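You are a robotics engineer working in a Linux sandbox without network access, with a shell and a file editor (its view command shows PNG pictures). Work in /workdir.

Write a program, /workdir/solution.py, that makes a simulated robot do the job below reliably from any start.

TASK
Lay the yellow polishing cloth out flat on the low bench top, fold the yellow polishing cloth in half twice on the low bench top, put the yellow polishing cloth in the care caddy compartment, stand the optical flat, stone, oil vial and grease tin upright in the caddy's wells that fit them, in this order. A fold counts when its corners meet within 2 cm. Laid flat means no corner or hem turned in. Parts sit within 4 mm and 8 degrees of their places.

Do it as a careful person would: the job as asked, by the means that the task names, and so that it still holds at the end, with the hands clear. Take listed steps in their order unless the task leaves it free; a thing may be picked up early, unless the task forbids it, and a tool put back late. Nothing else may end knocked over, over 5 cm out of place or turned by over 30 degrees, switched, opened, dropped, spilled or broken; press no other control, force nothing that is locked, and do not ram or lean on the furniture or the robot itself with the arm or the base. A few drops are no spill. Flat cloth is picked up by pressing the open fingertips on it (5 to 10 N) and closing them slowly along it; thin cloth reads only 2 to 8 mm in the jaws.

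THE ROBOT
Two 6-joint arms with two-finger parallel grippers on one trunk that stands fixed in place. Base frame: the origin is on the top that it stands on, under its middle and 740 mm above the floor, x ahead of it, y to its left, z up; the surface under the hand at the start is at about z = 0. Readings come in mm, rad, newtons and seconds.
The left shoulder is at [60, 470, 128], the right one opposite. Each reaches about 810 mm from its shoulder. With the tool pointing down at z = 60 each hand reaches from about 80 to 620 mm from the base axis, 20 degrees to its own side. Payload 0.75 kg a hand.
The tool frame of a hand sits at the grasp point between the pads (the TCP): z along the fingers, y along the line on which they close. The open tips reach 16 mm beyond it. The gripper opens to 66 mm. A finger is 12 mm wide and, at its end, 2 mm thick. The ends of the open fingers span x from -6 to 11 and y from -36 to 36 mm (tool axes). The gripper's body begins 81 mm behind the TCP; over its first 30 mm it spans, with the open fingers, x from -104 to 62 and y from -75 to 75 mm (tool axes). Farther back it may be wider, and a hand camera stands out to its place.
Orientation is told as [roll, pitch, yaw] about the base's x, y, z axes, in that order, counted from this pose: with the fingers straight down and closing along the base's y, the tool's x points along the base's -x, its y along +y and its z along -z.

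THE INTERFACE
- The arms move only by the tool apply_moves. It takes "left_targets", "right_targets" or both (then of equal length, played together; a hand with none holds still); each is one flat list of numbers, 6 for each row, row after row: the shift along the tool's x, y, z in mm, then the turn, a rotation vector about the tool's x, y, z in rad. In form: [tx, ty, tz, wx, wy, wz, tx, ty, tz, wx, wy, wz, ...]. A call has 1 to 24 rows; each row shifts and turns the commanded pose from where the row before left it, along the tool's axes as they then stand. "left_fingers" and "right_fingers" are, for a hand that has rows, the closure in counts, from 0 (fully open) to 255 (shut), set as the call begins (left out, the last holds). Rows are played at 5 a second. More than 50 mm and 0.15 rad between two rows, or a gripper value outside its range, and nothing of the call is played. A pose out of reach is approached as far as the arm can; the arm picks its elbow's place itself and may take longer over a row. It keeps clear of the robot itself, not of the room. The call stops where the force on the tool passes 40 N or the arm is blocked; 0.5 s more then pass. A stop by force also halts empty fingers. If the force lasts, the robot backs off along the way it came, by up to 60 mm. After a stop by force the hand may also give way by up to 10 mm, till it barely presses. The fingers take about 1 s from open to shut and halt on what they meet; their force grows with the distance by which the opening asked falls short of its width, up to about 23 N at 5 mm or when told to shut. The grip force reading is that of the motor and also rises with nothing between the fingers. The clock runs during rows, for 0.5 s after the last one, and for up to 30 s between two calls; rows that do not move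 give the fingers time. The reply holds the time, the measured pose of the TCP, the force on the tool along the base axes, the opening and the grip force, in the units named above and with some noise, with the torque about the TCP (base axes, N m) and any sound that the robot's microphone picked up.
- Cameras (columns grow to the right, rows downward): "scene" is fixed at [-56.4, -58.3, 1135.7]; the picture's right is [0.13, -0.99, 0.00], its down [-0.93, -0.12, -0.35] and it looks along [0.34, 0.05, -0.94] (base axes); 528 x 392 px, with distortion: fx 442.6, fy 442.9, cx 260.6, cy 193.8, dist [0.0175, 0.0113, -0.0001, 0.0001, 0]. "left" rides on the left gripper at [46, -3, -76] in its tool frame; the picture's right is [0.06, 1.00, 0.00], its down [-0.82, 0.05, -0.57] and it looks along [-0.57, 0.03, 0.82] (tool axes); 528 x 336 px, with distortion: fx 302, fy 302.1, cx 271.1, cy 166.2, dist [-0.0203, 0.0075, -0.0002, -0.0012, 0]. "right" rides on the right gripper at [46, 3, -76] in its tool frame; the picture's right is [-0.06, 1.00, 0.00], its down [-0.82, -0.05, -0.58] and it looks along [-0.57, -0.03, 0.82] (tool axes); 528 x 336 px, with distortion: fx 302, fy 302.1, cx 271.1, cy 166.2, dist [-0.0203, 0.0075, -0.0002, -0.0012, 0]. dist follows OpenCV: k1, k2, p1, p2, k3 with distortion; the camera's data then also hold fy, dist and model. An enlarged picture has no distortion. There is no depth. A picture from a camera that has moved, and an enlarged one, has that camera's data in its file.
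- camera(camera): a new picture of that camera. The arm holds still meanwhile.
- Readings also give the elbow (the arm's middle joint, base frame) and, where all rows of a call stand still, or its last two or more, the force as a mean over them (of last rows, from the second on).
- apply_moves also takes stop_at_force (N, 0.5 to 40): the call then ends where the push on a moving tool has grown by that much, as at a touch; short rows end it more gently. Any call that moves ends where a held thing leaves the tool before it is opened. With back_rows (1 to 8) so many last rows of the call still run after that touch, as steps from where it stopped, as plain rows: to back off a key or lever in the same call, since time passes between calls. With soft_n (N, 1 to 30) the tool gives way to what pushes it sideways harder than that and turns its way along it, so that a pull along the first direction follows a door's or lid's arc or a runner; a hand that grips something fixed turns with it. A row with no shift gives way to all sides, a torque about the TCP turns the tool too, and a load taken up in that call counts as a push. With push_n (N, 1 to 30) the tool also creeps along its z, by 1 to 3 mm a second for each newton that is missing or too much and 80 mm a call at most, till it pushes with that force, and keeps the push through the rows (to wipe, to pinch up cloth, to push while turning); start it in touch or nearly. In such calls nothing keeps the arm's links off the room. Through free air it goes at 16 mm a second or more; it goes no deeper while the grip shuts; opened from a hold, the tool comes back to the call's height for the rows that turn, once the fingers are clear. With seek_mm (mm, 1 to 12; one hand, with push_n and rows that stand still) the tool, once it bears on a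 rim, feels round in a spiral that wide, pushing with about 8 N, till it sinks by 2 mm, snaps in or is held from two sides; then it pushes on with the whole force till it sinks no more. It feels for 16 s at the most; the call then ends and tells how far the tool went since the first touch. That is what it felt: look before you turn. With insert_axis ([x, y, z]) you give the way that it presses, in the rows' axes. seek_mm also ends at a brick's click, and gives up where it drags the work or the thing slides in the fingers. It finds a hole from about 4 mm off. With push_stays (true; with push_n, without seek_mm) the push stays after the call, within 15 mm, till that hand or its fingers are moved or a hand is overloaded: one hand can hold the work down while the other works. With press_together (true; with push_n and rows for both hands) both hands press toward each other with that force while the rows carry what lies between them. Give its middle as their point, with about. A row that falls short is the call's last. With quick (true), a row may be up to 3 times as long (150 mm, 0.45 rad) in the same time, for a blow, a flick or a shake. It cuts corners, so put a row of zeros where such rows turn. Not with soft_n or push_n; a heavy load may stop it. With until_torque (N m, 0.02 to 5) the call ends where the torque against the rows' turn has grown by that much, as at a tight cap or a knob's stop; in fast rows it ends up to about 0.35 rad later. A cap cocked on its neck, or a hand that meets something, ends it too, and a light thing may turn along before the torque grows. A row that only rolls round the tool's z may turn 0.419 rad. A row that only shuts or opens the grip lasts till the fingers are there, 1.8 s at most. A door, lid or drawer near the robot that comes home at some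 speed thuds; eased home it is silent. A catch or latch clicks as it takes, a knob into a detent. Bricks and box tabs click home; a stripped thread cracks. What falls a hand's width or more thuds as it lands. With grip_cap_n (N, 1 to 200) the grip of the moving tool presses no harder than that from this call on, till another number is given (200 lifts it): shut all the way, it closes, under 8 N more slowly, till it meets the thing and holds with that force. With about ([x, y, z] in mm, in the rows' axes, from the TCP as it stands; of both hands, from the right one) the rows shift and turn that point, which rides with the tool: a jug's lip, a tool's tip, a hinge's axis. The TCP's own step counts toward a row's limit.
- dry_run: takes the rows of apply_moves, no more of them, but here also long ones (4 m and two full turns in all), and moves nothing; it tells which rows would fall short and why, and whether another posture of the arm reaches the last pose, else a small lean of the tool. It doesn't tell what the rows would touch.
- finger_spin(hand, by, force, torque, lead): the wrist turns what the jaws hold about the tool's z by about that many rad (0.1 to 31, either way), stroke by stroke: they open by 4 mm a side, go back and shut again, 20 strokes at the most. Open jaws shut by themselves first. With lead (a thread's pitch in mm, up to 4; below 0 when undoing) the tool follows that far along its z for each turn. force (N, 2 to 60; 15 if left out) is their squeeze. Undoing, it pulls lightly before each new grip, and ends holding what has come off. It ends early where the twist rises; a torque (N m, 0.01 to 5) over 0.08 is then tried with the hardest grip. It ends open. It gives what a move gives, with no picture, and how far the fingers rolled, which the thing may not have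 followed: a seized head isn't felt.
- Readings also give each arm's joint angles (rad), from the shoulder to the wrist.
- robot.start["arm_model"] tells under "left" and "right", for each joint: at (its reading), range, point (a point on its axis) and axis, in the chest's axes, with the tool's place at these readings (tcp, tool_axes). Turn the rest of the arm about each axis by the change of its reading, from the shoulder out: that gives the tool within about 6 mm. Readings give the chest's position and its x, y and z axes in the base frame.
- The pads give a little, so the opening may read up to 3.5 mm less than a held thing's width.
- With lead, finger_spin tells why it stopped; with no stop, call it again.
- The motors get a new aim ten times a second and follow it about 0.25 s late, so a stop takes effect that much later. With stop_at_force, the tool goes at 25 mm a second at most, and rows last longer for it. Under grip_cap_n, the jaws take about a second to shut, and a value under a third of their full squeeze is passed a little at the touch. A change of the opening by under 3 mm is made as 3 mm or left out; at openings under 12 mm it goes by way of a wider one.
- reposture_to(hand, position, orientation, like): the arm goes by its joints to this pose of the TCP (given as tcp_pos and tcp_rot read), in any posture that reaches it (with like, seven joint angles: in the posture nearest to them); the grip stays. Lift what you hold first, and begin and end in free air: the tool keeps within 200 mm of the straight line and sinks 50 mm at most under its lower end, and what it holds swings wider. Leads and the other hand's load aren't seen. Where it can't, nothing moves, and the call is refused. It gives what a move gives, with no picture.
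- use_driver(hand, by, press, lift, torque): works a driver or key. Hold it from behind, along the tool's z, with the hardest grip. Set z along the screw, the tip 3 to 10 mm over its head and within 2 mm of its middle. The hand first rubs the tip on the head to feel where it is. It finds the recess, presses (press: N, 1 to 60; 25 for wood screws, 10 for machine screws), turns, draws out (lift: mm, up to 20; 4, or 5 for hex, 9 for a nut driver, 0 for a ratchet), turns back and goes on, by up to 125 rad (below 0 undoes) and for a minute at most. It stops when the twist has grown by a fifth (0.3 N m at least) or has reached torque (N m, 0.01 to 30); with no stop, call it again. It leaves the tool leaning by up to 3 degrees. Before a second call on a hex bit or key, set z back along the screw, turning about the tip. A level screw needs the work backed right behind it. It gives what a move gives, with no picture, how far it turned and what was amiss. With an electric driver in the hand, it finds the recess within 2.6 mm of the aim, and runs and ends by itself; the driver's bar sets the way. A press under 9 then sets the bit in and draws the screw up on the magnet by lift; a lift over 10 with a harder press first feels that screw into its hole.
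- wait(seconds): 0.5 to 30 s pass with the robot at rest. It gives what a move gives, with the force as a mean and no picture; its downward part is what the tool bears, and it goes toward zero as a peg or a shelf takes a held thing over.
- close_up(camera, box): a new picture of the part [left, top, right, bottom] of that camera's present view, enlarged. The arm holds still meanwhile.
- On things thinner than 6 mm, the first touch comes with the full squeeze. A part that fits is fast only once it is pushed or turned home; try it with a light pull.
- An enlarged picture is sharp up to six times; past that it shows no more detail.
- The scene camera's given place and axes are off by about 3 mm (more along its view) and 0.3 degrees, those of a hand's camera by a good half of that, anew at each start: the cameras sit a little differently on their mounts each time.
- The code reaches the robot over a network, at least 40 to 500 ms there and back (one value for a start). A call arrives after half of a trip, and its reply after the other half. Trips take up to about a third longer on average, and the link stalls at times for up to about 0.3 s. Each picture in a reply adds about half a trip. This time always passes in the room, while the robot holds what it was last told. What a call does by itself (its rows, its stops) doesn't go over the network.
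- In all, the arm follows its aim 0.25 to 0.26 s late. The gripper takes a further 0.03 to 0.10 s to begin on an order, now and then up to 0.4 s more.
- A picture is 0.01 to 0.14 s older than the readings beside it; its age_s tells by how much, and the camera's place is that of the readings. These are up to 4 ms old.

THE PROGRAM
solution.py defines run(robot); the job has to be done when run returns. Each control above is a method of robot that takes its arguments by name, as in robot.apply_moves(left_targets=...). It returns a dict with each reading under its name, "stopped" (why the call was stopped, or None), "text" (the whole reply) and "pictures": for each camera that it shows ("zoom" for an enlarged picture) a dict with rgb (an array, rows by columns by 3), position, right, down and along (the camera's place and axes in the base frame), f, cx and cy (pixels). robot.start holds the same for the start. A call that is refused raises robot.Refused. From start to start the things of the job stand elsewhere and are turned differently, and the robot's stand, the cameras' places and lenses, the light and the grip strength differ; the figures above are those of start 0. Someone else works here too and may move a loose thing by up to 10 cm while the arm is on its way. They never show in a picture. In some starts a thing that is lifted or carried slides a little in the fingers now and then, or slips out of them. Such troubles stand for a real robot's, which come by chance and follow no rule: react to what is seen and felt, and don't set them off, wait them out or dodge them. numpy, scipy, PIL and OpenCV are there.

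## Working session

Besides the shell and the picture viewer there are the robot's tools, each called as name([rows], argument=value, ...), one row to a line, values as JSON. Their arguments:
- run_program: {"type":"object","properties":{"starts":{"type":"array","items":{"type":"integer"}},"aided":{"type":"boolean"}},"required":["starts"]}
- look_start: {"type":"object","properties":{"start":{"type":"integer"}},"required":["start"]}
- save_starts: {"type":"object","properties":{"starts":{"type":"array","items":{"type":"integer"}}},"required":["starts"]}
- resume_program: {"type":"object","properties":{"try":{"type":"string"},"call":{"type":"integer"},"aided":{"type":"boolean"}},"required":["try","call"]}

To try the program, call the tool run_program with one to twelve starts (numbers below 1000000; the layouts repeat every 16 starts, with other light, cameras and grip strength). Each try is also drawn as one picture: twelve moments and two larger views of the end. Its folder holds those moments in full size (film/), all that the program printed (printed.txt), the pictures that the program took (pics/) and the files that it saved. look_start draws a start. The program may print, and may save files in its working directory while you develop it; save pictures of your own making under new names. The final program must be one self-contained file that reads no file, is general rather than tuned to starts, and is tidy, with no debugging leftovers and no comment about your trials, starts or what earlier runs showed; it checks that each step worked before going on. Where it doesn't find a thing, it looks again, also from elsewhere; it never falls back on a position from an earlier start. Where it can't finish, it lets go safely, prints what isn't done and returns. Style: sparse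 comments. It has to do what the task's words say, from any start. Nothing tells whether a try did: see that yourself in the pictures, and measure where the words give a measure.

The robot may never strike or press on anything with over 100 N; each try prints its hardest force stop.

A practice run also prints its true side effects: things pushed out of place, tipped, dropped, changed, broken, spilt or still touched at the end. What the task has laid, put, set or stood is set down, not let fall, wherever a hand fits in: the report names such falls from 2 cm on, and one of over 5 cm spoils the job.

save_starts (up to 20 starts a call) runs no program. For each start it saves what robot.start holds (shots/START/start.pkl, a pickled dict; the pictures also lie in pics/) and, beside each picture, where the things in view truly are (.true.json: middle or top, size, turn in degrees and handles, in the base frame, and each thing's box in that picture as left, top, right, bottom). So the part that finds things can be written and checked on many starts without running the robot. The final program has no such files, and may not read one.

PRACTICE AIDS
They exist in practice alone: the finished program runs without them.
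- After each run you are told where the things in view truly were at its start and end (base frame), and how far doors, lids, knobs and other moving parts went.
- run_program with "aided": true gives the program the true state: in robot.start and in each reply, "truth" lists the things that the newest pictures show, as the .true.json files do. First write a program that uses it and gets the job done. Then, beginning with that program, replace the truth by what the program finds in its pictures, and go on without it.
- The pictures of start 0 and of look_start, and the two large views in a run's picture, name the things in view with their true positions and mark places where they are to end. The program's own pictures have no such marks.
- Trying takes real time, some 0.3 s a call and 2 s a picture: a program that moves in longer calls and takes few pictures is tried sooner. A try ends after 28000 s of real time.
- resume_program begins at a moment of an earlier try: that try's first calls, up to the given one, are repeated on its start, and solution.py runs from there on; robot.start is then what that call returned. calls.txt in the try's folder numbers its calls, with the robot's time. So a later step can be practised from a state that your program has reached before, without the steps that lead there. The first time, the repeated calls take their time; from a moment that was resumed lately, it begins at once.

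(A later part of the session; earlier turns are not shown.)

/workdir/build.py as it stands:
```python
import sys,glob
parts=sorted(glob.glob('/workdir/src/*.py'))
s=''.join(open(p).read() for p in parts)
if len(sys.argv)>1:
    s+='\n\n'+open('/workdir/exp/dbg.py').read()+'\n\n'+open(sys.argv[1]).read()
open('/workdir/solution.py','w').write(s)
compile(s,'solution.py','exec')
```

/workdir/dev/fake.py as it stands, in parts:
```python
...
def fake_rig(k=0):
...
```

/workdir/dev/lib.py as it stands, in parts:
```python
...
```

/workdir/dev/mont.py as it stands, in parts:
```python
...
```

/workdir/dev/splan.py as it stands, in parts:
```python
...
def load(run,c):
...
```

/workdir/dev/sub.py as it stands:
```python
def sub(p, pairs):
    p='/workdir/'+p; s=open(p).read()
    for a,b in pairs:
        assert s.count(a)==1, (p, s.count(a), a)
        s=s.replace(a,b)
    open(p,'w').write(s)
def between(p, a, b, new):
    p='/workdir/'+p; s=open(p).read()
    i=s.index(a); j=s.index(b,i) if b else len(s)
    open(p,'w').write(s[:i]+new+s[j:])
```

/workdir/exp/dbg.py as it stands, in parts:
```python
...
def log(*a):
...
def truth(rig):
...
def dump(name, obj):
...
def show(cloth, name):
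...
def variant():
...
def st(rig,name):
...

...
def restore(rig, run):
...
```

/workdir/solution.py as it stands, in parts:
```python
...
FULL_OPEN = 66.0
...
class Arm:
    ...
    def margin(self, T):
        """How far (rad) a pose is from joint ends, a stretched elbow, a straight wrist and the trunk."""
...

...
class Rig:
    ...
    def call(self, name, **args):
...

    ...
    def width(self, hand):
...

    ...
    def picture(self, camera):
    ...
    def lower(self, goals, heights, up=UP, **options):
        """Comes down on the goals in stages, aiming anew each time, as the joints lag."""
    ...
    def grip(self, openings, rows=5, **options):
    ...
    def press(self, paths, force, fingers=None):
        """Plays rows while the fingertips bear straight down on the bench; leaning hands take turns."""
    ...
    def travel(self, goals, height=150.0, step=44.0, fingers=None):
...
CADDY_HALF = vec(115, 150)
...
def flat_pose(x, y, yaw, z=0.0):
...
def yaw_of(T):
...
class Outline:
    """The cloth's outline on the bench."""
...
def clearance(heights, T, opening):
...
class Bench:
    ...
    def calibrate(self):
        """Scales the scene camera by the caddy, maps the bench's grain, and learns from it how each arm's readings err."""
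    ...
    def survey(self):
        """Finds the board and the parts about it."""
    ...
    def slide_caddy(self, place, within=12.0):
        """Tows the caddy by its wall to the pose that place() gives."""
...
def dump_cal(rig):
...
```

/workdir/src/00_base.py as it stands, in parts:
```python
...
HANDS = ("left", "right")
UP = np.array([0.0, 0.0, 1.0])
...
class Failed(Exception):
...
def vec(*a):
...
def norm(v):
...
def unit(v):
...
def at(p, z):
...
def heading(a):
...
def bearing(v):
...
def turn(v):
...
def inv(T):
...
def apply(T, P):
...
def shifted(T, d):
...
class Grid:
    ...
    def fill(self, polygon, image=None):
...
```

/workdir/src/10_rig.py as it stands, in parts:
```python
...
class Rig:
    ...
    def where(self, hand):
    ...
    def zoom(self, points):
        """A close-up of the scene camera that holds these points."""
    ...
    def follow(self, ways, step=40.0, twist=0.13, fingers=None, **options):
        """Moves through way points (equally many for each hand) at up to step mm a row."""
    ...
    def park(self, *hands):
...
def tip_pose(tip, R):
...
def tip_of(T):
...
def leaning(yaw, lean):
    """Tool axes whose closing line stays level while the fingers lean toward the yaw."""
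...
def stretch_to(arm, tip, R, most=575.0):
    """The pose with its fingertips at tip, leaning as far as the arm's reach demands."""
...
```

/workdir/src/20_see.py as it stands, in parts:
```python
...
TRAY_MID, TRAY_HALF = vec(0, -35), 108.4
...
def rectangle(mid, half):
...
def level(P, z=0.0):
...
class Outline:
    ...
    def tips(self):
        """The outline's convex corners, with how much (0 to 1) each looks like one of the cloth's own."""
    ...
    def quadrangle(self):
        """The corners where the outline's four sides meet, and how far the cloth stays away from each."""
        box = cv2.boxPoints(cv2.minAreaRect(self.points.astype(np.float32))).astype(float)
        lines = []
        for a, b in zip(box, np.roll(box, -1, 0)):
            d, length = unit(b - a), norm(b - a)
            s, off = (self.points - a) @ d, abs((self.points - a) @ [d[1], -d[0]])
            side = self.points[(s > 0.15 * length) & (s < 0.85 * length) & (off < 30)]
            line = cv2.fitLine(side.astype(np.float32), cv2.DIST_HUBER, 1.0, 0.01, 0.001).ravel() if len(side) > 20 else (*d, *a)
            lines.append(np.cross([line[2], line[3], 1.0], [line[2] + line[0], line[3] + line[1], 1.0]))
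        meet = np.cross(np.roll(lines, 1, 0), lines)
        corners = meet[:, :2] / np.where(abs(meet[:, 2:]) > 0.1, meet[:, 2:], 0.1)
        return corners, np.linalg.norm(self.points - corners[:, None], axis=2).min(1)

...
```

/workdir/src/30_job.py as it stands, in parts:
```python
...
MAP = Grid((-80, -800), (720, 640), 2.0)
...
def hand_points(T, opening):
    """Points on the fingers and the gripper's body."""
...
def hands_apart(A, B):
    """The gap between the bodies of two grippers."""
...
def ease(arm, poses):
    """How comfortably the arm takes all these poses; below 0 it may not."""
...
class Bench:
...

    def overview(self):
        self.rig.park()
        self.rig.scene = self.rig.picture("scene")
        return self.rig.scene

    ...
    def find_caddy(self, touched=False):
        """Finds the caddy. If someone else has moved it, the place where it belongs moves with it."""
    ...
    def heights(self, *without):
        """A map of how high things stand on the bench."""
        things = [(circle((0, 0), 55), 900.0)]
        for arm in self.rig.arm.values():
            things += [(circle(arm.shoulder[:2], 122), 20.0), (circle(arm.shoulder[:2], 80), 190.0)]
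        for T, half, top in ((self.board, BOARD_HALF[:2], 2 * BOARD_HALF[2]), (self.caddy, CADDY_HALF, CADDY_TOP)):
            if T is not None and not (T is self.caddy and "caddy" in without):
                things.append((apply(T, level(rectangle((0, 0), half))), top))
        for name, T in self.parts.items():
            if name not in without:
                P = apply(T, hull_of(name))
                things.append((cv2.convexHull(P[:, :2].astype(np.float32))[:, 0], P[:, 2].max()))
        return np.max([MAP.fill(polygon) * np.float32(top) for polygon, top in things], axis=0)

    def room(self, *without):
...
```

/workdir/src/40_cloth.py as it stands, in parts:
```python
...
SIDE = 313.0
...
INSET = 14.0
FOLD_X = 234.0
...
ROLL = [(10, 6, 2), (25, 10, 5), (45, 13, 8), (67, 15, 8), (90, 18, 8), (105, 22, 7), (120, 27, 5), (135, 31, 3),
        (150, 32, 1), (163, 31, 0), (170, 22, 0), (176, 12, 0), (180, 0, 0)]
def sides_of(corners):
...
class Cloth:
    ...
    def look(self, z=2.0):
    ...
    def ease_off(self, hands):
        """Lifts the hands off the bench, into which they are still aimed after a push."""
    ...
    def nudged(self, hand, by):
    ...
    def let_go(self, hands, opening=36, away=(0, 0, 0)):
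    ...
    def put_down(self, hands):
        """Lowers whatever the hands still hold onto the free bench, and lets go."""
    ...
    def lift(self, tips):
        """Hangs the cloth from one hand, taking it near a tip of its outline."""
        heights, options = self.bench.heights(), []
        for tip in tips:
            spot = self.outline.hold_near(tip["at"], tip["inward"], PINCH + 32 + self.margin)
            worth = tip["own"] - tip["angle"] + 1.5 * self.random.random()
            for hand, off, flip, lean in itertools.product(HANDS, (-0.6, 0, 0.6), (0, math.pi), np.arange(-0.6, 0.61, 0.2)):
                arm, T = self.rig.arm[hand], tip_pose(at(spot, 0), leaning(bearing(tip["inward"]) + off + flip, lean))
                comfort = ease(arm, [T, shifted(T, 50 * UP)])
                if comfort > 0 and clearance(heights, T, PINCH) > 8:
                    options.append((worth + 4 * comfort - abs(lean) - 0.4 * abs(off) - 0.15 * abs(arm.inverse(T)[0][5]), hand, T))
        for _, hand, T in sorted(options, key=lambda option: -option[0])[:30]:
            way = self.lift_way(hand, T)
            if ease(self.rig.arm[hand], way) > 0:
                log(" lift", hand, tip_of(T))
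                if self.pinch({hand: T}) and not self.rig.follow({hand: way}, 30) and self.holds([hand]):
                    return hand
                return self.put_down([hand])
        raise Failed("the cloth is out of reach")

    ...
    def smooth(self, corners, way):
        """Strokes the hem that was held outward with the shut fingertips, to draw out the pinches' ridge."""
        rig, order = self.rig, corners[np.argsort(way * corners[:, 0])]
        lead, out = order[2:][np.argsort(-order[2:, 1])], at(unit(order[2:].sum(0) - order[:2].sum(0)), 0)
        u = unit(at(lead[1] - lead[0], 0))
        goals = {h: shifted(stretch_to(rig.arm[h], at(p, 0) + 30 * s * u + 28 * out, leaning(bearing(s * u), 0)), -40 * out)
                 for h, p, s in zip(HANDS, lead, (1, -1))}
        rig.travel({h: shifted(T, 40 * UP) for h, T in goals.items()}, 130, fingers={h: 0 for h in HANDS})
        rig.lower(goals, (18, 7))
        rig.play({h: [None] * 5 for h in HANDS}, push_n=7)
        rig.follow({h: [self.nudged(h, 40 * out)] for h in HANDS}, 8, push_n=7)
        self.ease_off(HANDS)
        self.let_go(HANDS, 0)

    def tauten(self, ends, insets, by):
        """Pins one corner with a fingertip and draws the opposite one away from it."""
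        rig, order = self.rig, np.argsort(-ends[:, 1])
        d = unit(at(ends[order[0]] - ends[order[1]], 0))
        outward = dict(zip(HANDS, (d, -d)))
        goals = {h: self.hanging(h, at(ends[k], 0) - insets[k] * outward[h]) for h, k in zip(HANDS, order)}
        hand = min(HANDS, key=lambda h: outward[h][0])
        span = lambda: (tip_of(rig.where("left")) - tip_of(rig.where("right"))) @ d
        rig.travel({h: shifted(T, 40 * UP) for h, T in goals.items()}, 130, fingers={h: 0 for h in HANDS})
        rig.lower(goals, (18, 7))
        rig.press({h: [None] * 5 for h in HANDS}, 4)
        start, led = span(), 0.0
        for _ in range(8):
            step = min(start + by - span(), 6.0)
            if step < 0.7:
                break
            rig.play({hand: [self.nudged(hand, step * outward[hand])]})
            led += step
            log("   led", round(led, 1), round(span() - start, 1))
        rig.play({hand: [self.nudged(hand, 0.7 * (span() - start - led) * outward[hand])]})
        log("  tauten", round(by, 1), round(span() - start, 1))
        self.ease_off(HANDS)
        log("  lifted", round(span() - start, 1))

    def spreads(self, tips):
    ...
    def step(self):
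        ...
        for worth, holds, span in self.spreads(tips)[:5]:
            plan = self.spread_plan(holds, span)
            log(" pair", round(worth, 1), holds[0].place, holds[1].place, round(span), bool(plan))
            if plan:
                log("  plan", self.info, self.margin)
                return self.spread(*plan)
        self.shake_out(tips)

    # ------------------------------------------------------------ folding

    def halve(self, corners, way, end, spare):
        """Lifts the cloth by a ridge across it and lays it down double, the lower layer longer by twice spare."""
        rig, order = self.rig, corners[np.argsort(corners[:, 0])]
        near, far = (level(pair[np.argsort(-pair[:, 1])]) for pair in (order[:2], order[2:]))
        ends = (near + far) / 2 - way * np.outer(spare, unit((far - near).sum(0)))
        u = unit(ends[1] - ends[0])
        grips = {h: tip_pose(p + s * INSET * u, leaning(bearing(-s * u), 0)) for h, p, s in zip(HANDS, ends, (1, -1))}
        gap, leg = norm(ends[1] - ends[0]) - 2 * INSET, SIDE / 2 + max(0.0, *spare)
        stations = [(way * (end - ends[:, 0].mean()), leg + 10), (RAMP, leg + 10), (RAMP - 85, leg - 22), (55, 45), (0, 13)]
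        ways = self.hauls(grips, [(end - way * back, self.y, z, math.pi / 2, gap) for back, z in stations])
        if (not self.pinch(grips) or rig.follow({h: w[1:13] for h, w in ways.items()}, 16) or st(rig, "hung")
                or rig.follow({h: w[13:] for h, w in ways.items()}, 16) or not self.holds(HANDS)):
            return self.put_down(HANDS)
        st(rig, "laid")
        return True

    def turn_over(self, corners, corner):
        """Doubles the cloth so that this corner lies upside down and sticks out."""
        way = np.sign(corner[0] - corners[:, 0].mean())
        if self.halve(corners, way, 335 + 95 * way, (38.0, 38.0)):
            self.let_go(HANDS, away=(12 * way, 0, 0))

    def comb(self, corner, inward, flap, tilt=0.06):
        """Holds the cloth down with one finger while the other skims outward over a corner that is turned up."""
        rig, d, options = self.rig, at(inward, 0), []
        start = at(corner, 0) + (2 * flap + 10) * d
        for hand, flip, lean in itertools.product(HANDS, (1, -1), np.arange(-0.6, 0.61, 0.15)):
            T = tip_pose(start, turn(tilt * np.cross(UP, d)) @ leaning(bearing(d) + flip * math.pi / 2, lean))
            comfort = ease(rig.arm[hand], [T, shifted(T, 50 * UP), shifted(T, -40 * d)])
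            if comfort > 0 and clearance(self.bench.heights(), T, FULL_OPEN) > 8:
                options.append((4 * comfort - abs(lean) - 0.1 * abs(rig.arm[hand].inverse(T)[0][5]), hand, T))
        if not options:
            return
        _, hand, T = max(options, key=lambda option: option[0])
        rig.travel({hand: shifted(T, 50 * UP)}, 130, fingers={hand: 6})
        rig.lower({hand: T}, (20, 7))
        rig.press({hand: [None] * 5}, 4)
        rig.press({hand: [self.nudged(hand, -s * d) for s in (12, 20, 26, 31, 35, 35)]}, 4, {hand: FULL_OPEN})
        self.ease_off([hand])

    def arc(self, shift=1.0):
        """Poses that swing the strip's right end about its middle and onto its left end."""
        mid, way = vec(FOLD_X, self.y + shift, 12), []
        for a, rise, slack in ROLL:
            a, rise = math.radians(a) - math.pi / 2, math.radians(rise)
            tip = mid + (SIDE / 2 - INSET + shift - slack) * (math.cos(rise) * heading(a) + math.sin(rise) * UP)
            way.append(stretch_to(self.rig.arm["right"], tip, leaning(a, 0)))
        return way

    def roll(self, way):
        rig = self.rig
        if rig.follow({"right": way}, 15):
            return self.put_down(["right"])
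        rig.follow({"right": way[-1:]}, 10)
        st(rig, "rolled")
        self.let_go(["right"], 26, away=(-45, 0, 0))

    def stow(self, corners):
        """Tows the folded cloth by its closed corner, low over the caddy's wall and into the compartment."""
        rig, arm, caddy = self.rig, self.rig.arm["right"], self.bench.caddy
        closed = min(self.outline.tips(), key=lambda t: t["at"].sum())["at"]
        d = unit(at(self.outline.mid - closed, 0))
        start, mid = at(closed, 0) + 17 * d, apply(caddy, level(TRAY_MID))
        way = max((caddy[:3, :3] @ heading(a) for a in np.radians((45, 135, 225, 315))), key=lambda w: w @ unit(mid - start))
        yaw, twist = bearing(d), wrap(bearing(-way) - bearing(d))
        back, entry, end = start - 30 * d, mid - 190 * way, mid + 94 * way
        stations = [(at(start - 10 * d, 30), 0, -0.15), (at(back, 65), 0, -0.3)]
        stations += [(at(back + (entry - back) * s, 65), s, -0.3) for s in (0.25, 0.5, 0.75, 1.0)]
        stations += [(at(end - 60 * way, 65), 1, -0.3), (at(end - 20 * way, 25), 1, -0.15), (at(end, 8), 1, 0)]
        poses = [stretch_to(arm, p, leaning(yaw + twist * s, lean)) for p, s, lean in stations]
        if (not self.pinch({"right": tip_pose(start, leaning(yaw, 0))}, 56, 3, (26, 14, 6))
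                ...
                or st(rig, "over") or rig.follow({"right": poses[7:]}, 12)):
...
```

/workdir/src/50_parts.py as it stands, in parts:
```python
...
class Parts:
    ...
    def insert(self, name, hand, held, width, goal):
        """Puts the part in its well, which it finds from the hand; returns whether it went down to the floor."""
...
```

```bash
cd /workdir/dev; cat > ed.py <<'E'
from sub import *
sub('src/20_see.py', [
('''"""The corners where the outline's four sides meet, and how far the cloth stays away from each."""''',
 '''"""Where the outline's four sides meet, counter-clockwise from the near right, and how far the cloth stays from there."""'''),
("""        return corners, np.linalg.norm(self.points""", """        corners = np.array(sorted(corners, key=lambda corner: bearing(corner - self.mid)))
        return corners, np.linalg.norm(self.points"""),
])
sub('src/30_job.py', [
("""        return np.max([MAP.fill(polygon) * np.float32(top) for polygon, top in things], axis=0)
""", """        heights = np.max([MAP.fill(polygon) * np.float32(top) for polygon, top in things], axis=0)
        return heights * (1 - MAP.fill(self.tray())) if "tray" in without else heights
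"""),
("""    def overview(self):
""", """    def tray(self):
        return apply(self.caddy, level(rectangle(TRAY_MID, TRAY_HALF)))

    def overview(self):
"""),
])
sub('src/40_cloth.py', [
("        heights, options = self.bench.heights(), []\n", "        heights, options = self.bench.heights(\"tray\"), []\n"),
("""        rig, order = self.rig, corners[np.argsort(corners[:, 0])]
        near, far = (level(pair[np.argsort(-pair[:, 1])]) for pair in (order[:2], order[2:]))
""", """        rig, near, far = self.rig, level(corners[[3, 0]]), level(corners[[2, 1]])
"""),
("""        rig, order = self.rig, corners[np.argsort(way * corners[:, 0])]
        lead, out = order[2:][np.argsort(-order[2:, 1])], at(unit(order[2:].sum(0) - order[:2].sum(0)), 0)
""", """        rig, lead = self.rig, corners[[2, 1] if way > 0 else [3, 0]]
        out = at(unit(lead.mean(0) - corners.mean(0)), 0)
"""),
("""    # ------------------------------------------------------------ folding
""", '''    def laid_out(self, corners, gaps):
        """Whether the cloth lies roughly open, and square to the robot."""
        sides, mid = sides_of(corners), corners.mean(0)
        return (sides.min() > 275 and sides.max() < 330 and gaps.max() < 38 and self.outline.area > 0.86 * SIDE ** 2
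                and abs(mid[0] - 340) < 85 and abs(mid[1] - self.y) < 50 and abs(bearing(corners[1] - corners[0])) < 0.35)

    def flatten(self):
        """Works on the cloth till it lies flat, with no corner or hem turned in; returns its corners."""
        tried = []
        for _ in range(45):
            corners, gaps = self.look().quadrangle()
            sides, drawn, self.drawn = sides_of(corners), self.drawn, 0
            short = SIDE * math.sqrt(2) - np.linalg.norm(corners[:2] - corners[2:], axis=1)
            worst, slack = gaps.argmax(), short.argmax()
            dbg_state(self, corners, gaps, sides, short)
            if not self.laid_out(corners, gaps):
                tried.clear()
                self.step()
            elif drawn and sides.min() < 305:
                log(" smooth")
                self.smooth(corners, drawn)
            elif gaps[worst] > 9.5 and ("comb", worst) not in tried:
                tried.append(("comb", worst))
                log(" comb", worst)
                self.comb(corners, gaps, worst)
            elif gaps[worst] > 12.5:
                tried.clear()
                log(" turn over", worst)
                self.turn_over(corners, worst)
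            elif sides.min() > 298 and np.ptp(short) > 4 and tried.count("tauten") < 3:
                tried.append("tauten")
                self.tauten(corners[slack::2], np.maximum(gaps[slack::2] + 13, 20), min(short[slack], np.ptp(short) / 2 + 2))
            elif sides.min() > 303:
                return corners
            else:
                tried.clear()
                self.step()
        raise Failed("the cloth does not come to lie flat")

    # ------------------------------------------------------------ folding
'''),
])
between('src/40_cloth.py', '    def turn_over(self', '        for hand, flip, lean in itertools.product(HANDS, (1, -1), np.arange(-0.6, 0.61, 0.15)):', '''    def turn_over(self, corners, k):
        """Doubles the cloth so that a corner which is turned under lies upside down, opens it, and spreads the cloth anew."""
        way = np.sign(corners[k, 0] - corners[:, 0].mean())
        if self.halve(corners, way, 335 + 95 * way, (38.0, 38.0)):
            self.let_go(HANDS, away=(12 * way, 0, 0))
            corners, gaps = self.look().quadrangle()
            dbg_state(self, corners, gaps, sides_of(corners), 0)
            if 9.5 < gaps[k ^ 1] < 38:
                self.comb(corners, gaps, k ^ 1)

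    def comb(self, corners, gaps, k):
        """Holds the cloth down with one finger while the other skims outward over a corner that is turned up."""
        rig, d, options = self.rig, at(unit(unit(corners[k - 1] - corners[k]) + unit(corners[k - 3] - corners[k])), 0), []
        start = at(corners[k], 0) + (2 * gaps[k] + 10) * d
''')
sub('src/40_cloth.py', [("turn(tilt * np.cross(UP, d))", "turn(0.06 * np.cross(UP, d))")])
E
python3 ed.py; cd ..; cat >> exp/dbg.py <<'E'

_cn = [0]
def dbg_state(cloth, Q, gaps, sides, short):
    show(cloth, 'c%02d' % _cn[0]); _cn[0] += 1; log('   quad', sides, gaps, short)

def snap(rig, name, mid, half):
    v = rig.zoom(level(vec(*mid) + rectangle((0, 0), half))); dump(name, (v.__dict__, rig.white, truth(rig), {h: rig.where(h) for h in HANDS})); return v

def spread_of(C):
    return max(norm(a[:2] - b[:2]) for a in C for b in C)

def fold_trial(rig, bench, cloth, Q, spare, n, shift=1.0):
    if not cloth.halve(Q, -1, FOLD_X, spare): return False
    cloth.let_go(["left"], away=(-12, 0, 0)); rig.park("left"); st(rig, 'left')
    T = rig.where('right'); tip = tip_of(T)
    rig.follow({'right': [tip_pose(tip + UP * 2, turn([0, -0.3, 0]) @ T[:3, :3])]}, 20, 0.08); st(rig, 'leaned')
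    snap(rig, 's%d' % n, (300, cloth.y), vec(110, 190)); snap(rig, 's%dl' % n, (330, cloth.y + 156), 80); snap(rig, 's%dr' % n, (330, cloth.y - 156), 80)
    rig.follow({'right': [T]}, 20, 0.08)
    cloth.roll(cloth.arc(shift))
    sh = cloth.look(4); show(cloth, 'f%d' % n); Q2 = sh.quadrangle()[0]; snap(rig, 'f%dc' % n, Q2[2] - 30, 70)
    C = corners(rig); log(' FOLDED', n, round(spread_of(C), 1))
    bench.find_caddy()
    cloth.look(4)
    cloth.stow()
    sh = cloth.look(9); show(cloth, 'g%d' % n)
    C = corners(rig); log(' STOWED', n, round(spread_of(C), 1), 'inside', TRAY_HALF - abs(apply(inv(bench.caddy), level(sh.points))[:, :2] - TRAY_MID).max())
    return True

def setup(robot, RUN):
    rig = Rig(robot); restore(rig, RUN); bench = Bench(rig)
    bench.home, bench.caddy, bench.board, bench.parts, y = pickle.load(open('/workdir/runs/%s/bench.pkl' % RUN, 'rb'))
    return rig, bench, Cloth(bench)
E
sed -i 's/    def stow(self, corners):/    def stow(self):/' src/40_cloth.py
cat > exp/e51.py <<'E'
def main(robot):
    V = variant(); rig, bench, cloth = setup(robot, V['run'])
    for k, by in V['pulls']:
        Q, gaps = cloth.look().quadrangle(); dbg_state(cloth, Q, gaps, sides_of(Q), SIDE * math.sqrt(2) - np.linalg.norm(Q[:2] - Q[2:], axis=1))
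        if k is None: break
        cloth.tauten(Q[k::2], np.maximum(gaps[k::2] + 13, 20), by)
    fold_trial(rig, bench, cloth, Q, V['spare'], 0)
    log('lifted by', cloth.lift(cloth.look(9).tips()))
E
echo "{'run':'063_start5','pulls':[(0,8),(1,6),(None,0)],'spare':(4,-3.5)}" > exp/var.txt; python3 build.py exp/e51.py
```

```text
(no output)
```

resume_program(try="063_start5", call=265, aided=true)

```text
start 5: the program ran to its end; ended at 751 s after 105 calls; force stops 0; side effects: ck cloth is still touched; picture: runs/069_start5/film.png
truly, at the start (base frame, mm): yellow polishing cloth middle [487.0, 410.0, 19.0], its own corners [[534.0, 423.0, 1.0], [481.0, 524.0, 1.0], [548.0, 390.0, 8.0], [447.0, 286.0, 1.0]], 21% lying open; low bench top top [230.0, -200.0, 0.0], turned 90.0 degrees; care caddy compartment top [359.0, -232.0, 5.0], turned -152.0 degrees; wooden care caddy middle [375.0, -263.0, 11.0], turned -152.0 degrees; round optical flat middle [297.0, 409.0, 25.0], turned 175.0 degrees; red deburring stone middle [246.0, 251.0, 9.0], turned 9.0 degrees; small oil vial middle [178.0, 307.0, 54.0], turned 43.0 degrees; small grease tin middle [205.0, 390.0, 36.0], turned 99.0 degrees; grey care kit board middle [218.0, 356.0, 9.0], turned 70.0 degrees
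truly, at the end (base frame, mm): yellow polishing cloth middle [343.0, 16.0, 473.0], its own corners [[321.0, -2.0, 311.0], [321.0, 50.0, 399.0], [383.0, 62.0, 464.0], [384.0, 6.0, 373.0]], 11% lying open; low bench top top [230.0, -200.0, 0.0], turned 90.0 degrees; care caddy compartment top [357.0, -433.0, 5.0], turned -152.0 degrees; wooden care caddy middle [374.0, -464.0, 11.0], turned -152.0 degrees; round optical flat middle [297.0, 409.0, 25.0], turned 175.0 degrees; red deburring stone middle [246.0, 251.0, 9.0], turned 9.0 degrees; small oil vial middle [178.0, 307.0, 54.0], turned 43.0 degrees; small grease tin middle [205.0, 390.0, 36.0], turned 99.0 degrees; grey care kit board middle [218.0, 356.0, 9.0], turned 70.0 degrees
```

```bash
cd /workdir; cut -c1-200 runs/069_start5/log.txt; cd runs/069_start5; python3 ../../dev/mont.py 3 0.9 c00.png c01.png c02.png f0.png g0.png
```

```text
c00 [[480, 104, 7], [465, -187, 1], [170, -203, 1], [178, 108, 1]] sides [291.4 295.4 311.1 302.1] 0.98 top 11.0
c00 area 96780 t 541.7 call 3
   quad [313.4 308.6 311.1 317. ] [ 4.4 16.2  2.2  9.9] [ 2.5 -1. ]
   led 6.0 1.7
   led 12.0 6.5
   led 13.5 7.6
  tauten 8 7.9
  lifted 16.4
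c01 [[478, 103, 5], [462, -189, 1], [166, -211, 1], [176, 102, 1]] sides [292.5 296.8 313.2 302. ] 0.99 top 11.0
c01 area 97016 t 569.0 call 18
   quad [314.4 308.5 311.9 316. ] [ 3.4 16.7  0.5  9.6] [-1.7  2.6]
   led 6.0 1.7
   led 10.3 5.0
   led 11.3 6.3
  tauten 6 6.3
  lifted 14.3
c02 [[479, 103, 5], [459, -193, 1], [164, -206, 1], [170, 109, 3]] sides [296.7 295.3 315.1 309.1] 1.0 top 11.0
c02 area 97442 t 595.9 call 34
   quad [312.2 308.4 314.3 316.7] [ 2.6 14.3  2.   3.2] [0.  0.3]
  pinch [('left', array([-0.7,  1.2, -0.5]), 2.7), ('right', array([ 1.1,  0.6, -0.4]), 2.7)]
   hung [[487, 114, 50], [461, -174, 55], [466, -198, 41], [469, 117, 50]] [2.7, 2.7] [[478, 100, 185], [478, -185, 180]]
   laid [[378, 112, 6], [364, -185, 1], [361, -208, 3], [374, 107, 1]] [2.7, 2.7] [[238, 98, 5], [239, -189, 10]]
   left [[379, 111, 8], [364, -185, 1], [361, -208, 3], [375, 107, 1]] [35.6, 2.7] [[201, 718, 231], [238, -190, 11]]
   leaned [[379, 111, 9], [364, -185, 1], [361, -209, 3], [375, 107, 1]] [35.6, 2.7] [[201, 718, 232], [239, -189, 12]]
   rolled [[353, 131, 4], [336, 124, 18], [360, 117, 5], [353, 124, 1]] [35.6, 2.7] [[201, 718, 234], [235, 101, 7]]
f0 [[354, 131, 4], [336, 124, 18], [360, 117, 5], [353, 124, 1]] sides [23.9 28.2 10.7  7.7] 0.27 top 32.0
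f0 area 25361 t 670.5 call 68
 FOLDED 0 25.0
caddy [ 377.5 -465.8] -151.7 0.85 1.0011
  pinch [('right', array([-2.3, -3.9, -1.6]), 3.5)]
   shut [[344, 124, 4], [325, 115, 17], [351, 109, 6], [344, 117, 1]] [35.6, 3.5] [[201, 718, 236], [222, -31, 9]]
   over [[397, -288, 23], [386, -302, 34], [409, -296, 23], [399, -288, 20]] [35.6, 3.5] [[202, 718, 236], [352, -463, 60]]
g0 [[384, -331, 10], [370, -348, 23], [395, -341, 12], [387, -331, 6]] sides [25.6 28.2 14.1  5. ] 0.26 top 28.0
g0 area 24616 t 719.8 call 94
 STOWED 0 26.0 inside 24.206374047478405
 lift right [ 335.3 -503.1    0. ]
  pinch [('right', array([-0.8, -0.3,  7.3]), 2.4)]
lifted by right
```

View /workdir/dev/m.png

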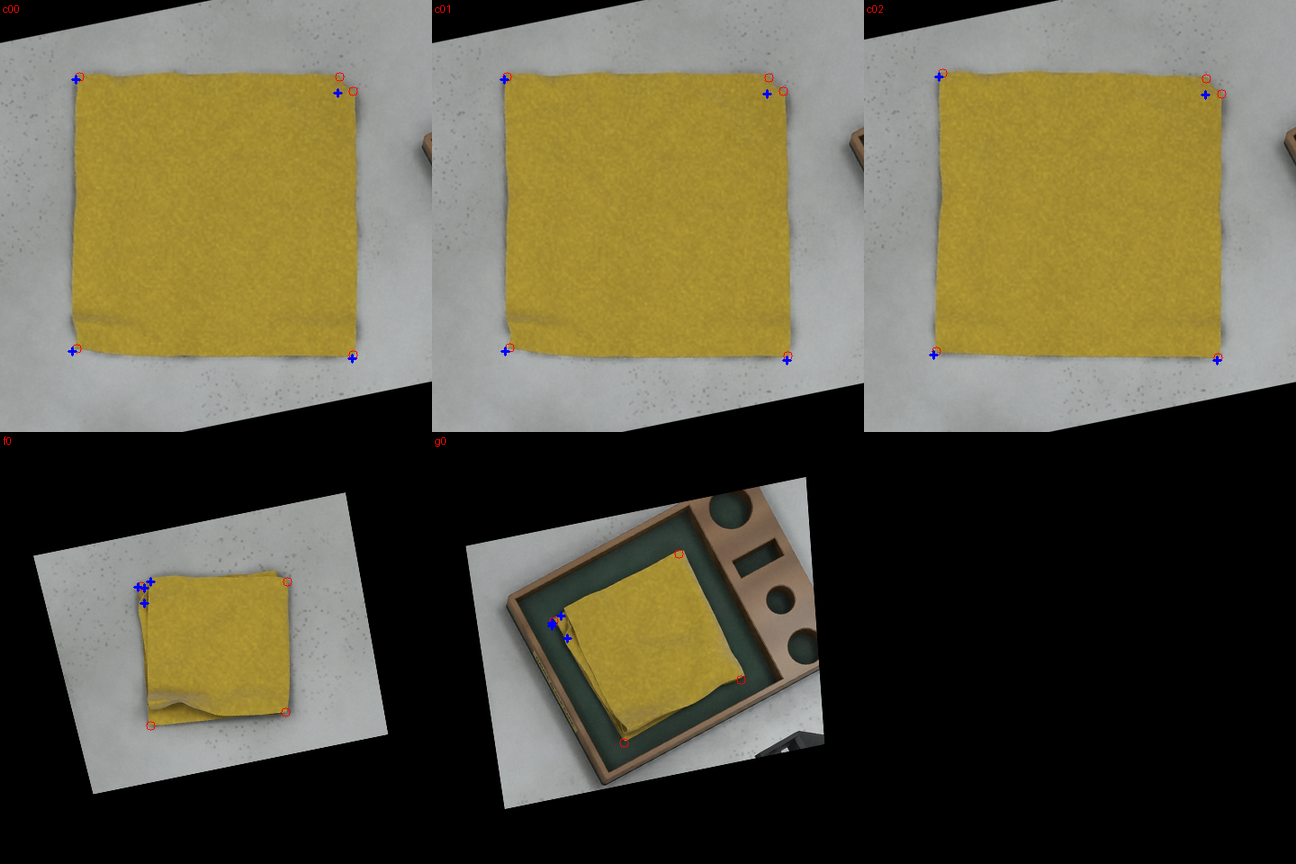

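```bash
cd /workdir; cat exp/e45.py; for r in runs/061* runs/062*; do echo == $r; cut -c1-200 $r/log.txt; done; ls runs | tail -30 | tr '\n' ' '
```

```text
def run(robot):
    RUN = '060_start9'
    rig = Rig(robot); restore(rig, RUN); bench = Bench(rig)
    home, bench.caddy, bench.board, bench.parts, y = pickle.load(open('/workdir/runs/%s/bench.pkl' % RUN, 'rb'))
    cloth = Cloth(bench); V = variant()
    arm = rig.arm['right']; mid = vec(FOLD_X, y + 1, 12)
    radius = norm((tip_of(rig.where("right")) - mid)[:2])
    def P(a, rise, slack, lean=0.0):
        a, rise = math.radians(a) - math.pi / 2, math.radians(rise)
        return stretch_to(arm, mid + (radius - slack) * (math.cos(rise) * heading(a) + math.sin(rise) * UP), leaning(a, lean))
    def say(n):
        rig.picture('scene'); C = corners(rig); A = tip_of(rig.where('right'))
        log(n, C.astype(int).tolist(), A, 'outer', round(norm(C[2] - A)), 'inner', round(norm(C[3] - A)), 'max', round(max(norm((a - b)[:2]) for a in C for b in C)))
    for group in V['arc']:
        if group == 'pin':
            C = corners(rig); p = at(C[:2].mean(0) + (-8, -7, 0) - (3, 3, 0), 0)
            T = tip_pose(p, leaning(0.0, -0.3))
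            rig.travel({'left': shifted(T, (40, 40, 50))}, 150, fingers={'left': 0})
            rig.lower({'left': T}, (20, 8))
            rig.play({'left': [None] * 5}, push_n=6, insert_axis=(-T[2, :3]).tolist())
            log('pin', tip_of(rig.where('left')) - p); save('pin', rig.picture('left').rgb[::-1, ::-1])
        else:
            rig.follow({'right': [P(*r) for r in group]}, 15); say(group[-1])
    if 'pin' in V['arc']:
        rig.follow({'left': [cloth.nudged('left', vec(3, 3, 26)), cloth.nudged('left', vec(40, 40, 80))]}, 15); rig.park('left')
    cloth.let_go(['right'], 26); say('free')
    cloth.look(4); show(cloth, 'f')
== runs/061_start9
[234. -44.  12.] 143.8108317749058
start [[383, 102, 8], [378, 109, 1], [379, -206, 1], [364, -210, 5]] [ 235.7 -187.8   10.3] outer 145 inner 130 3.0 [ 0. -0. -1.]
(25, 10, 5) [[384, 102, 8], [378, 109, 1], [380, -206, 1], [364, -210, 6]] [ 288.8 -167.9   39.8] outer 106 inner 93 3.0 [ 0.  0. -1.]
(67, 15, 8) [[384, 102, 8], [378, 109, 1], [381, -205, 1], [371, -194, 16]] [356.8 -97.1  45.6] outer 119 inner 102 3.0 [-0. -0. -1.]
(105, 22, 7) [[383, 102, 8], [378, 109, 1], [436, -101, 3], [427, -59, 1]] [355.9 -10.   63.2] outer 135 inner 106 3.0 [ 0. -0. -1.]
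(135, 31, 3) [[383, 102, 8], [378, 109, 1], [430, 10, 2], [400, 42, 1]] [317.9  39.9  77.8] outer 139 inner 112 3.0 [ 0.1  0.1 -1. ]
(150, 32, 1) [[383, 103, 8], [377, 109, 1], [411, 58, 2], [380, 80, 6]] [295.5  61.2  77.3] outer 138 inner 112 3.0 [ 0.1  0.1 -1. ]
(163, 31, 0) [[382, 104, 7], [376, 111, 1], [385, 98, 8], [339, 115, 4]] [270.1  73.2  84.6] outer 140 inner 114 3.0 [ 0.1  0.2 -1. ]
(170, 22, 0) [[381, 105, 6], [376, 112, 1], [371, 123, 6], [328, 132, 1]] [259.   88.8  81.4] outer 139 inner 114 3.0 [ 0.1  0.2 -1. ]
(176, 12, 0) [[381, 105, 6], [376, 112, 1], [370, 124, 5], [328, 133, 1]] [244.6  94.5  42. ] outer 134 inner 101 3.0 [-0.   0.2 -1. ]
(180, 0, 0) [[381, 106, 6], [376, 112, 1], [370, 126, 4], [329, 135, 1]] [234.  100.8  14.5] outer 139 inner 102 3.0 [-0.1  0.2 -1. ]
== runs/062_start9
(150, 31, 1, 0.3) [[383, 103, 8], [378, 109, 1], [412, 61, 2], [383, 83, 6]] [293.3  61.5  73.8] outer 139 inner 114 max 59
(160, 4, 0, 0.35) [[383, 106, 5], [376, 112, 1], [412, 90, 1], [385, 106, 7]] [286.1  93.   40.6] outer 132 inner 105 max 42
pin [ 1.1 -2.5  1.2]
(170, 0, 0, 0.3) [[384, 105, 1], [377, 110, 0], [413, 89, 4], [385, 105, 1]] [263.7  95.3  11.9] outer 150 inner 122 max 42
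(180, -1, 0, 0.25) [[381, 102, 1], [374, 107, 0], [388, 91, 3], [382, 102, 1]] [247.9  96.4   8.4] outer 140 inner 134 max 21
(186, -1, 0, 0.25) [[374, 95, 1], [368, 100, 0], [377, 83, 3], [376, 95, 1]] [236.7  95.3   4.7] outer 141 inner 139 max 19
free [[341, 124, 4], [335, 128, 1], [347, 130, 7], [337, 128, 4]] [198.1 101.2  61.5] outer 161 inner 153 max 12
f [[341, 124, 4], [335, 128, 1], [347, 130, 7], [337, 128, 4]] sides [ 7.8 13.6 10.6  5.7] 0.26 top 24.0
f area 24739 t 538.5 call 29
063_start3 063_start4 063_start5 063_start6 063_start8 064_start1 064_start10 064_start11 064_start12 064_start13 064_start14 064_start3 064_start4 064_start5 064_start6 064_start7 064_start9 065_start1 065_start11 065_start13 065_start14 065_start3 065_start4 065_start5 065_start7 065_start9 066_start5 067_start5 068_start5 069_start5 
```

```bash
cd /workdir/dev; cat > ed.py <<'E'
from sub import *
sub('src/40_cloth.py', [
("min(short[slack], np.ptp(short) / 2 + 2))", "np.ptp(short) / 2 + np.clip(short.mean(), 0, 3) + 3.5)"),
("""            log("   led", round(led, 1), round(span() - start, 1))
""", ""),
("""        log("  lifted", round(span() - start, 1))
""", ""),
])
between('src/40_cloth.py', '    def arc(self', '    def roll(self', '''    def arc(self, shift=1.0, marks=ROLL, lean=0.0):
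        """Poses that swing the strip's right end about its middle and onto its left end."""
        mid, way = vec(FOLD_X, self.y + shift, 12), []
        for a, rise, slack in marks:
            tilt, a, rise = lean * min(a / 90, 1), math.radians(a) - math.pi / 2, math.radians(rise)
            tip = mid + (SIDE / 2 - INSET + shift - slack) * (math.cos(rise) * heading(a) + math.sin(rise) * UP)
            way.append(stretch_to(self.rig.arm["right"], tip, leaning(a, tilt)))
        return way

''')
E
python3 ed.py; cat > t1.py <<'E'
from fake import *
rig=fake_rig(); 
class B: pass
c=Cloth.__new__(Cloth); c.rig=rig
LOW=ROLL[:8]+[(150,30,1),(158,20,0),(164,10,0),(170,5,0),(181,5,0),(180,0,0)]
for y in (-45,-110):
  c.y=y
  for rl in (0.3,0.45):
    way=c.arc(1,LOW,rl)
    for yaw,ll in ((-135,0.85),(-135,0.6),(-160,0.8),(45,-0.65),(0,-0.5)):
        T=tip_pose(vec(368,y+150,0),leaning(math.radians(yaw),ll))
        print(y,rl,yaw,ll,'ease',round(ease(rig.arm['left'],[T,shifted(T,50*UP)]),2),round(ease(rig.arm['right'],way),2),[round(hands_apart(T,W)) for W in way], round(hand_points(T,0)[1][:,2].min()))
E
python3 t1.py; grep -h "limit\|^c00" ../runs/063_start*/log.txt | head -3; python3 - <<'E'
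import pickle,glob,sys
sys.path.insert(0,'/workdir/dev')
for f in sorted(glob.glob('/workdir/runs/06[35]_start*/bench.pkl')):
    b=pickle.load(open(f,'rb')); print(f[14:-10], b[4], b[1][:2,3].round())
E
```

```text
-45 0.3 -135 0.85 ease 0.11 0.08 [190, 157, 128, 89, 37, 27, 37, 55, 43, 19, 0, 0, 6, 2] 19
-45 0.3 -135 0.6 ease 0.11 0.08 [156, 122, 92, 56, 11, 0, 0, 17, 3, 0, 0, 0, 0, 0] 46
-45 0.3 -160 0.8 ease 0.1 0.08 [156, 122, 89, 57, 10, 8, 24, 23, 27, 14, 2, 3, 27, 24] 25
-45 0.3 45 -0.65 ease 0.11 0.08 [200, 167, 137, 103, 58, 46, 54, 72, 59, 36, 19, 15, 27, 17] 13
-45 0.3 0 -0.5 ease 0.11 0.08 [144, 110, 73, 48, 0, 0, 0, 0, 14, 18, 20, 32, 50, 48] 34
-45 0.45 -135 0.85 ease 0.11 0.08 [189, 155, 128, 89, 48, 46, 57, 74, 63, 38, 17, 10, 19, 10] 19
-45 0.45 -135 0.6 ease 0.11 0.08 [154, 120, 92, 56, 18, 10, 19, 38, 24, 1, 0, 0, 0, 0] 46
-45 0.45 -160 0.8 ease 0.1 0.08 [154, 119, 89, 57, 18, 28, 44, 43, 44, 30, 17, 16, 40, 34] 25
-45 0.45 45 -0.65 ease 0.11 0.08 [198, 165, 137, 104, 69, 65, 74, 93, 79, 56, 38, 33, 44, 35] 13
-45 0.45 0 -0.5 ease 0.11 0.08 [143, 107, 70, 47, 0, 6, 14, 9, 27, 28, 29, 34, 55, 53] 34
-110 0.3 -135 0.85 ease 0.11 0.1 [190, 157, 128, 89, 37, 27, 37, 55, 43, 19, 0, 0, 11, 8] 19
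-110 0.3 -135 0.6 ease 0.11 0.1 [156, 122, 92, 56, 11, 0, 0, 17, 3, 0, 0, 0, 0, 0] 46
-110 0.3 -160 0.8 ease 0.05 0.1 [156, 122, 89, 57, 10, 8, 24, 23, 27, 14, 2, 3, 33, 29] 25
-110 0.3 45 -0.65 ease 0.11 0.1 [200, 167, 137, 103, 58, 46, 54, 72, 59, 36, 19, 15, 33, 23] 13
-110 0.3 0 -0.5 ease -0.34 0.1 [144, 110, 73, 48, 0, 0, 0, 0, 14, 18, 20, 32, 55, 53] 34
-110 0.45 -135 0.85 ease 0.11 0.11 [189, 155, 128, 89, 48, 46, 57, 74, 63, 38, 17, 10, 19, 10] 19
-110 0.45 -135 0.6 ease 0.11 0.11 [154, 120, 92, 56, 18, 10, 19, 38, 24, 1, 0, 0, 0, 0] 46
-110 0.45 -160 0.8 ease 0.05 0.11 [154, 119, 89, 57, 18, 28, 44, 43, 44, 30, 17, 16, 40, 34] 25
-110 0.45 45 -0.65 ease 0.11 0.11 [198, 165, 137, 104, 69, 65, 74, 93, 79, 56, 38, 33, 44, 35] 13
-110 0.45 0 -0.5 ease -0.34 0.11 [143, 107, 70, 47, 0, 6, 14, 9, 27, 28, 29, 34, 55, 53] 34
c00 [[476, 338, 1], [420, 444, 16], [404, 343, 84], [357, 239, 1]] sides [120.8 122.8 141.1 154.8] 0.24 top 84.0
c00 area 24421 t 89.6 call 66
c00 [[538, 412, 1], [456, 480, 1], [553, 392, 1], [508, 238, 1]] sides [106.5 131.  160.4 176.6] 0.21 top 60.0
063_start0 -45 [ 403. -454.]
063_start1 -45 [ 407. -431.]
063_start11 -45 [ 377. -425.]
063_start12 -45 [ 408. -454.]
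063_start13 -45 [ 395. -523.]
063_start14 -45 [ 378. -458.]
063_start15 -45 [ 369. -457.]
063_start3 -45 [ 411. -463.]
063_start4 -45.0 [ 381. -517.]
063_start5 -45 [ 377. -466.]
063_start6 -83.0 [ 408. -523.]
063_start8 -45 [ 408. -473.]
065_start1 -45 [ 407. -432.]
065_start11 -45 [ 376. -425.]
065_start13 -45 [ 395. -523.]
065_start14 -45 [ 377. -458.]
065_start3 -45 [ 411. -456.]
065_start4 -45.0 [ 378. -518.]
065_start5 -45 [ 378. -468.]
065_start7 -45 [ 379. -433.]
065_start9 -45 [ 411. -480.]
```

```bash
cd /workdir; cat > src/60_run.py <<'E'


# ---------------------------------------------------------------- the job

def recover(cloth):
    """Sets down whatever the hands hold, and clears the bench of them."""
    rig = cloth.rig
    try:
        cloth.put_down([h for h in HANDS if rig.width(h) < 12 and tip_of(rig.where(h))[2] < 900])
        rig.park()
    except (Failed, rig.robot.Refused):
        rig.grip({h: FULL_OPEN for h in HANDS}, 6)
        for hand in HANDS:
            rig.call("apply_moves", **{hand + "_targets": [0, 0, -25, 0, 0, 0] * 3})
        rig.park()
E
cat > exp/e52.py <<'E'
LOW = ROLL[:8] + [(150, 30, 1), (158, 20, 0), (164, 10, 0), (170, 5, 0), (181, 5, 0), (180, 0, 0)]
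REC = []
def st(rig, name):
    rig.picture('scene'); t = truth(rig)['cloth']
    tips = [tip_of(rig.where(h)) for h in HANDS]
    REC.append((name, np.array(t['own_corners']), np.array(t['corners']), tips, [rig.width(h) for h in HANDS]))
    log('  ', name, corners(rig).astype(int).tolist(), [rig.width(h) for h in HANDS], [p.round().astype(int).tolist() for p in tips])

def aside(bench, cloth):
    T = bench.caddy
    top = apply(T, level(rectangle((0, 0), CADDY_HALF)))[:, 1].max() - T[1, 3]
    return flat_pose(np.clip(T[0, 3], 380, 410), min(T[1, 3], cloth.limit - 500 - top), yaw_of(T))

def one_roll(rig, bench, cloth, v, corner, tag):
    way = cloth.arc(1.0, ROLL, 0.0) if v == 0 else cloth.arc(1.0, LOW, 0.45)
    if v == 2:
        opts = [tip_pose(at(corner - 9, 0), leaning(math.radians(yaw), lean)) for yaw, lean in ((45, -0.58), (30, -0.55), (15, -0.5))]
        opts = [T for T in opts if ease(rig.arm['left'], [T, shifted(T, 50 * UP)]) > 0 and clearance(bench.heights(), T, 0) > 5]
        if not opts: v = 1
        else:
            T = opts[0]
            rig.travel({'left': shifted(T, 45 * UP)}, 130, fingers={'left': 0}); rig.lower({'left': T}, (20, 8)); rig.press({'left': [None] * 5}, 5)
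    st(rig, '%s v%d start' % (tag, v))
    for a, b in ((0, 9), (9, 10), (10, 11), (11, 12), (12, 13), (13, 14)):
        if way[a:b]:
            if rig.follow({'right': way[a:b]}, 15): raise Failed('roll stopped')
            st(rig, '%s v%d p%d' % (tag, v, b - 1))
    rig.follow({'right': way[-1:]}, 10)
    if v == 2:
        cloth.ease_off(['left']); rig.follow({'left': [cloth.nudged('left', vec(40, 40, 50))]}, 20); rig.park('left')
    st(rig, '%s v%d end' % (tag, v)); log(' ROLL', tag, v, round(spread_of(corners(rig)), 1))

def trial(rig, bench, cloth, Q, rng, n):
    spare = (rng.uniform(2, 7), rng.uniform(-2, 6)); REC.clear()
    log(' FOLD', n, 'spare', np.array(spare)); st(rig, 'flat')
    rec = {'Q': Q, 'gaps': cloth.outline.quadrangle()[1], 'spare': spare, 'y': cloth.y}
    if not cloth.halve(Q, -1, FOLD_X, spare): return False
    cloth.let_go(["left"], away=(-12, 0, 0)); rig.park("left"); st(rig, 'left')
    T = rig.where('right'); tip = tip_of(T)
    L = tip_pose(tip + UP * 2, turn([0, -0.3, 0]) @ T[:3, :3])
    if rig.arm['right'].margin(L) > -0.1: rig.follow({'right': [L]}, 20, 0.08)
    v = snap(rig, 's%d' % n, (300, cloth.y), vec(110, 190)); snap(rig, 's%dl' % n, (330, cloth.y + 156), 80); snap(rig, 's%dr' % n, (330, cloth.y - 156), 80)
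    P = Outline(v).points; corner = P[P.sum(1).argmax()]
    rig.follow({'right': [T]}, 20, 0.08)
    va, vb = rng.permutation(3)[:2]
    one_roll(rig, bench, cloth, va, corner, 'a')
    rig.follow({'right': cloth.arc()[-2::-1] + [T]}, 15); rig.follow({'right': [T]}, 15)
    P = Outline(snap(rig, 't%d' % n, (300, cloth.y), vec(110, 190))).points; corner = P[P.sum(1).argmax()]
    one_roll(rig, bench, cloth, vb, corner, 'b')
    cloth.let_go(["right"], 26, away=(-45, 0, 0))
    sh = cloth.look(4); show(cloth, 'f%d' % n); Q2 = sh.quadrangle()[0]; snap(rig, 'f%dc' % n, Q2[2] - 30, 70); st(rig, 'free')
    log(' FOLDED', n, round(spread_of(corners(rig)), 1)); dump('rec%d' % n, (rec, REC))
    if n == 0:
        bench.find_caddy(); cloth.look(4); cloth.stow()
        sh = cloth.look(9); show(cloth, 'g%d' % n)
        log(' STOWED', n, round(spread_of(corners(rig)), 1), 'inside', TRAY_HALF - abs(apply(inv(bench.caddy), level(sh.points))[:, :2] - TRAY_MID).max())
    return True

class TimeUp(Exception): pass
_state = dbg_state
def dbg_state(cloth, *a):
    _state(cloth, *a)
    if cloth.rig.state['time_s'] > 1650: raise TimeUp

def main(robot):
    import traceback
    rig = Rig(robot); bench = Bench(rig)
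    bench.calibrate(); home = bench.find_caddy(); bench.survey()
    cloth = Cloth(bench); rng = np.random.default_rng(int(abs(home[0, 3]) * 1000)); goal = aside(bench, cloth)
    bench.slide_caddy(lambda: goal); dump_cal(rig)
    dump('bench', (home, bench.caddy, bench.board, bench.parts, cloth.y))
    n = errors = 0
    while rig.state['time_s'] < 1500 and errors < 8:
        try:
            n += bool(trial(rig, bench, cloth, cloth.flatten(), rng, n))
        except TimeUp:
            break
        except Exception as e:
            errors += 1
            log('FAILED', traceback.format_exc()); print('FAILED', e)
            recover(cloth)
    rig.park(); log('END', rig.state['time_s'])
E
python3 build.py exp/e52.py && python3 -m pyflakes solution.py 2>/dev/null | head; cat dev/lg.sh; grep -n "def look" -A8 src/40_cloth.py
```

```text
#!/bin/bash
# lg.sh RUN START [exclude-regex]
grep -v -e '^left\|^right\|spot\|^caddy\|^tow\|  grip\|towed\|area\|^y ' /workdir/runs/$1_start$2/log.txt | grep -v -e "${3:-zzzz}" | sed 's/array//g; s/^\(c[0-9][0-9]\) \[\[.*\] /\1 /; s/  */ /g' | cut -c1-${W:-150}
52:    def look(self, z=2.0):
53-        rough = Outline(self.bench.overview())
54-        if rough.area < 5000:
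55-            raise Failed("the cloth is not to be seen")
56-        self.outline = Outline(self.rig.zoom(np.vstack([level(rough.points + d, h) for d in (-35, 35) for h in (0, 10)])), z)
57-        return self.outline
58-
59-    def pinch(self, goals, opening=PINCH, push=7, heights=(20, 8)):
60-        rig = self.rig
```

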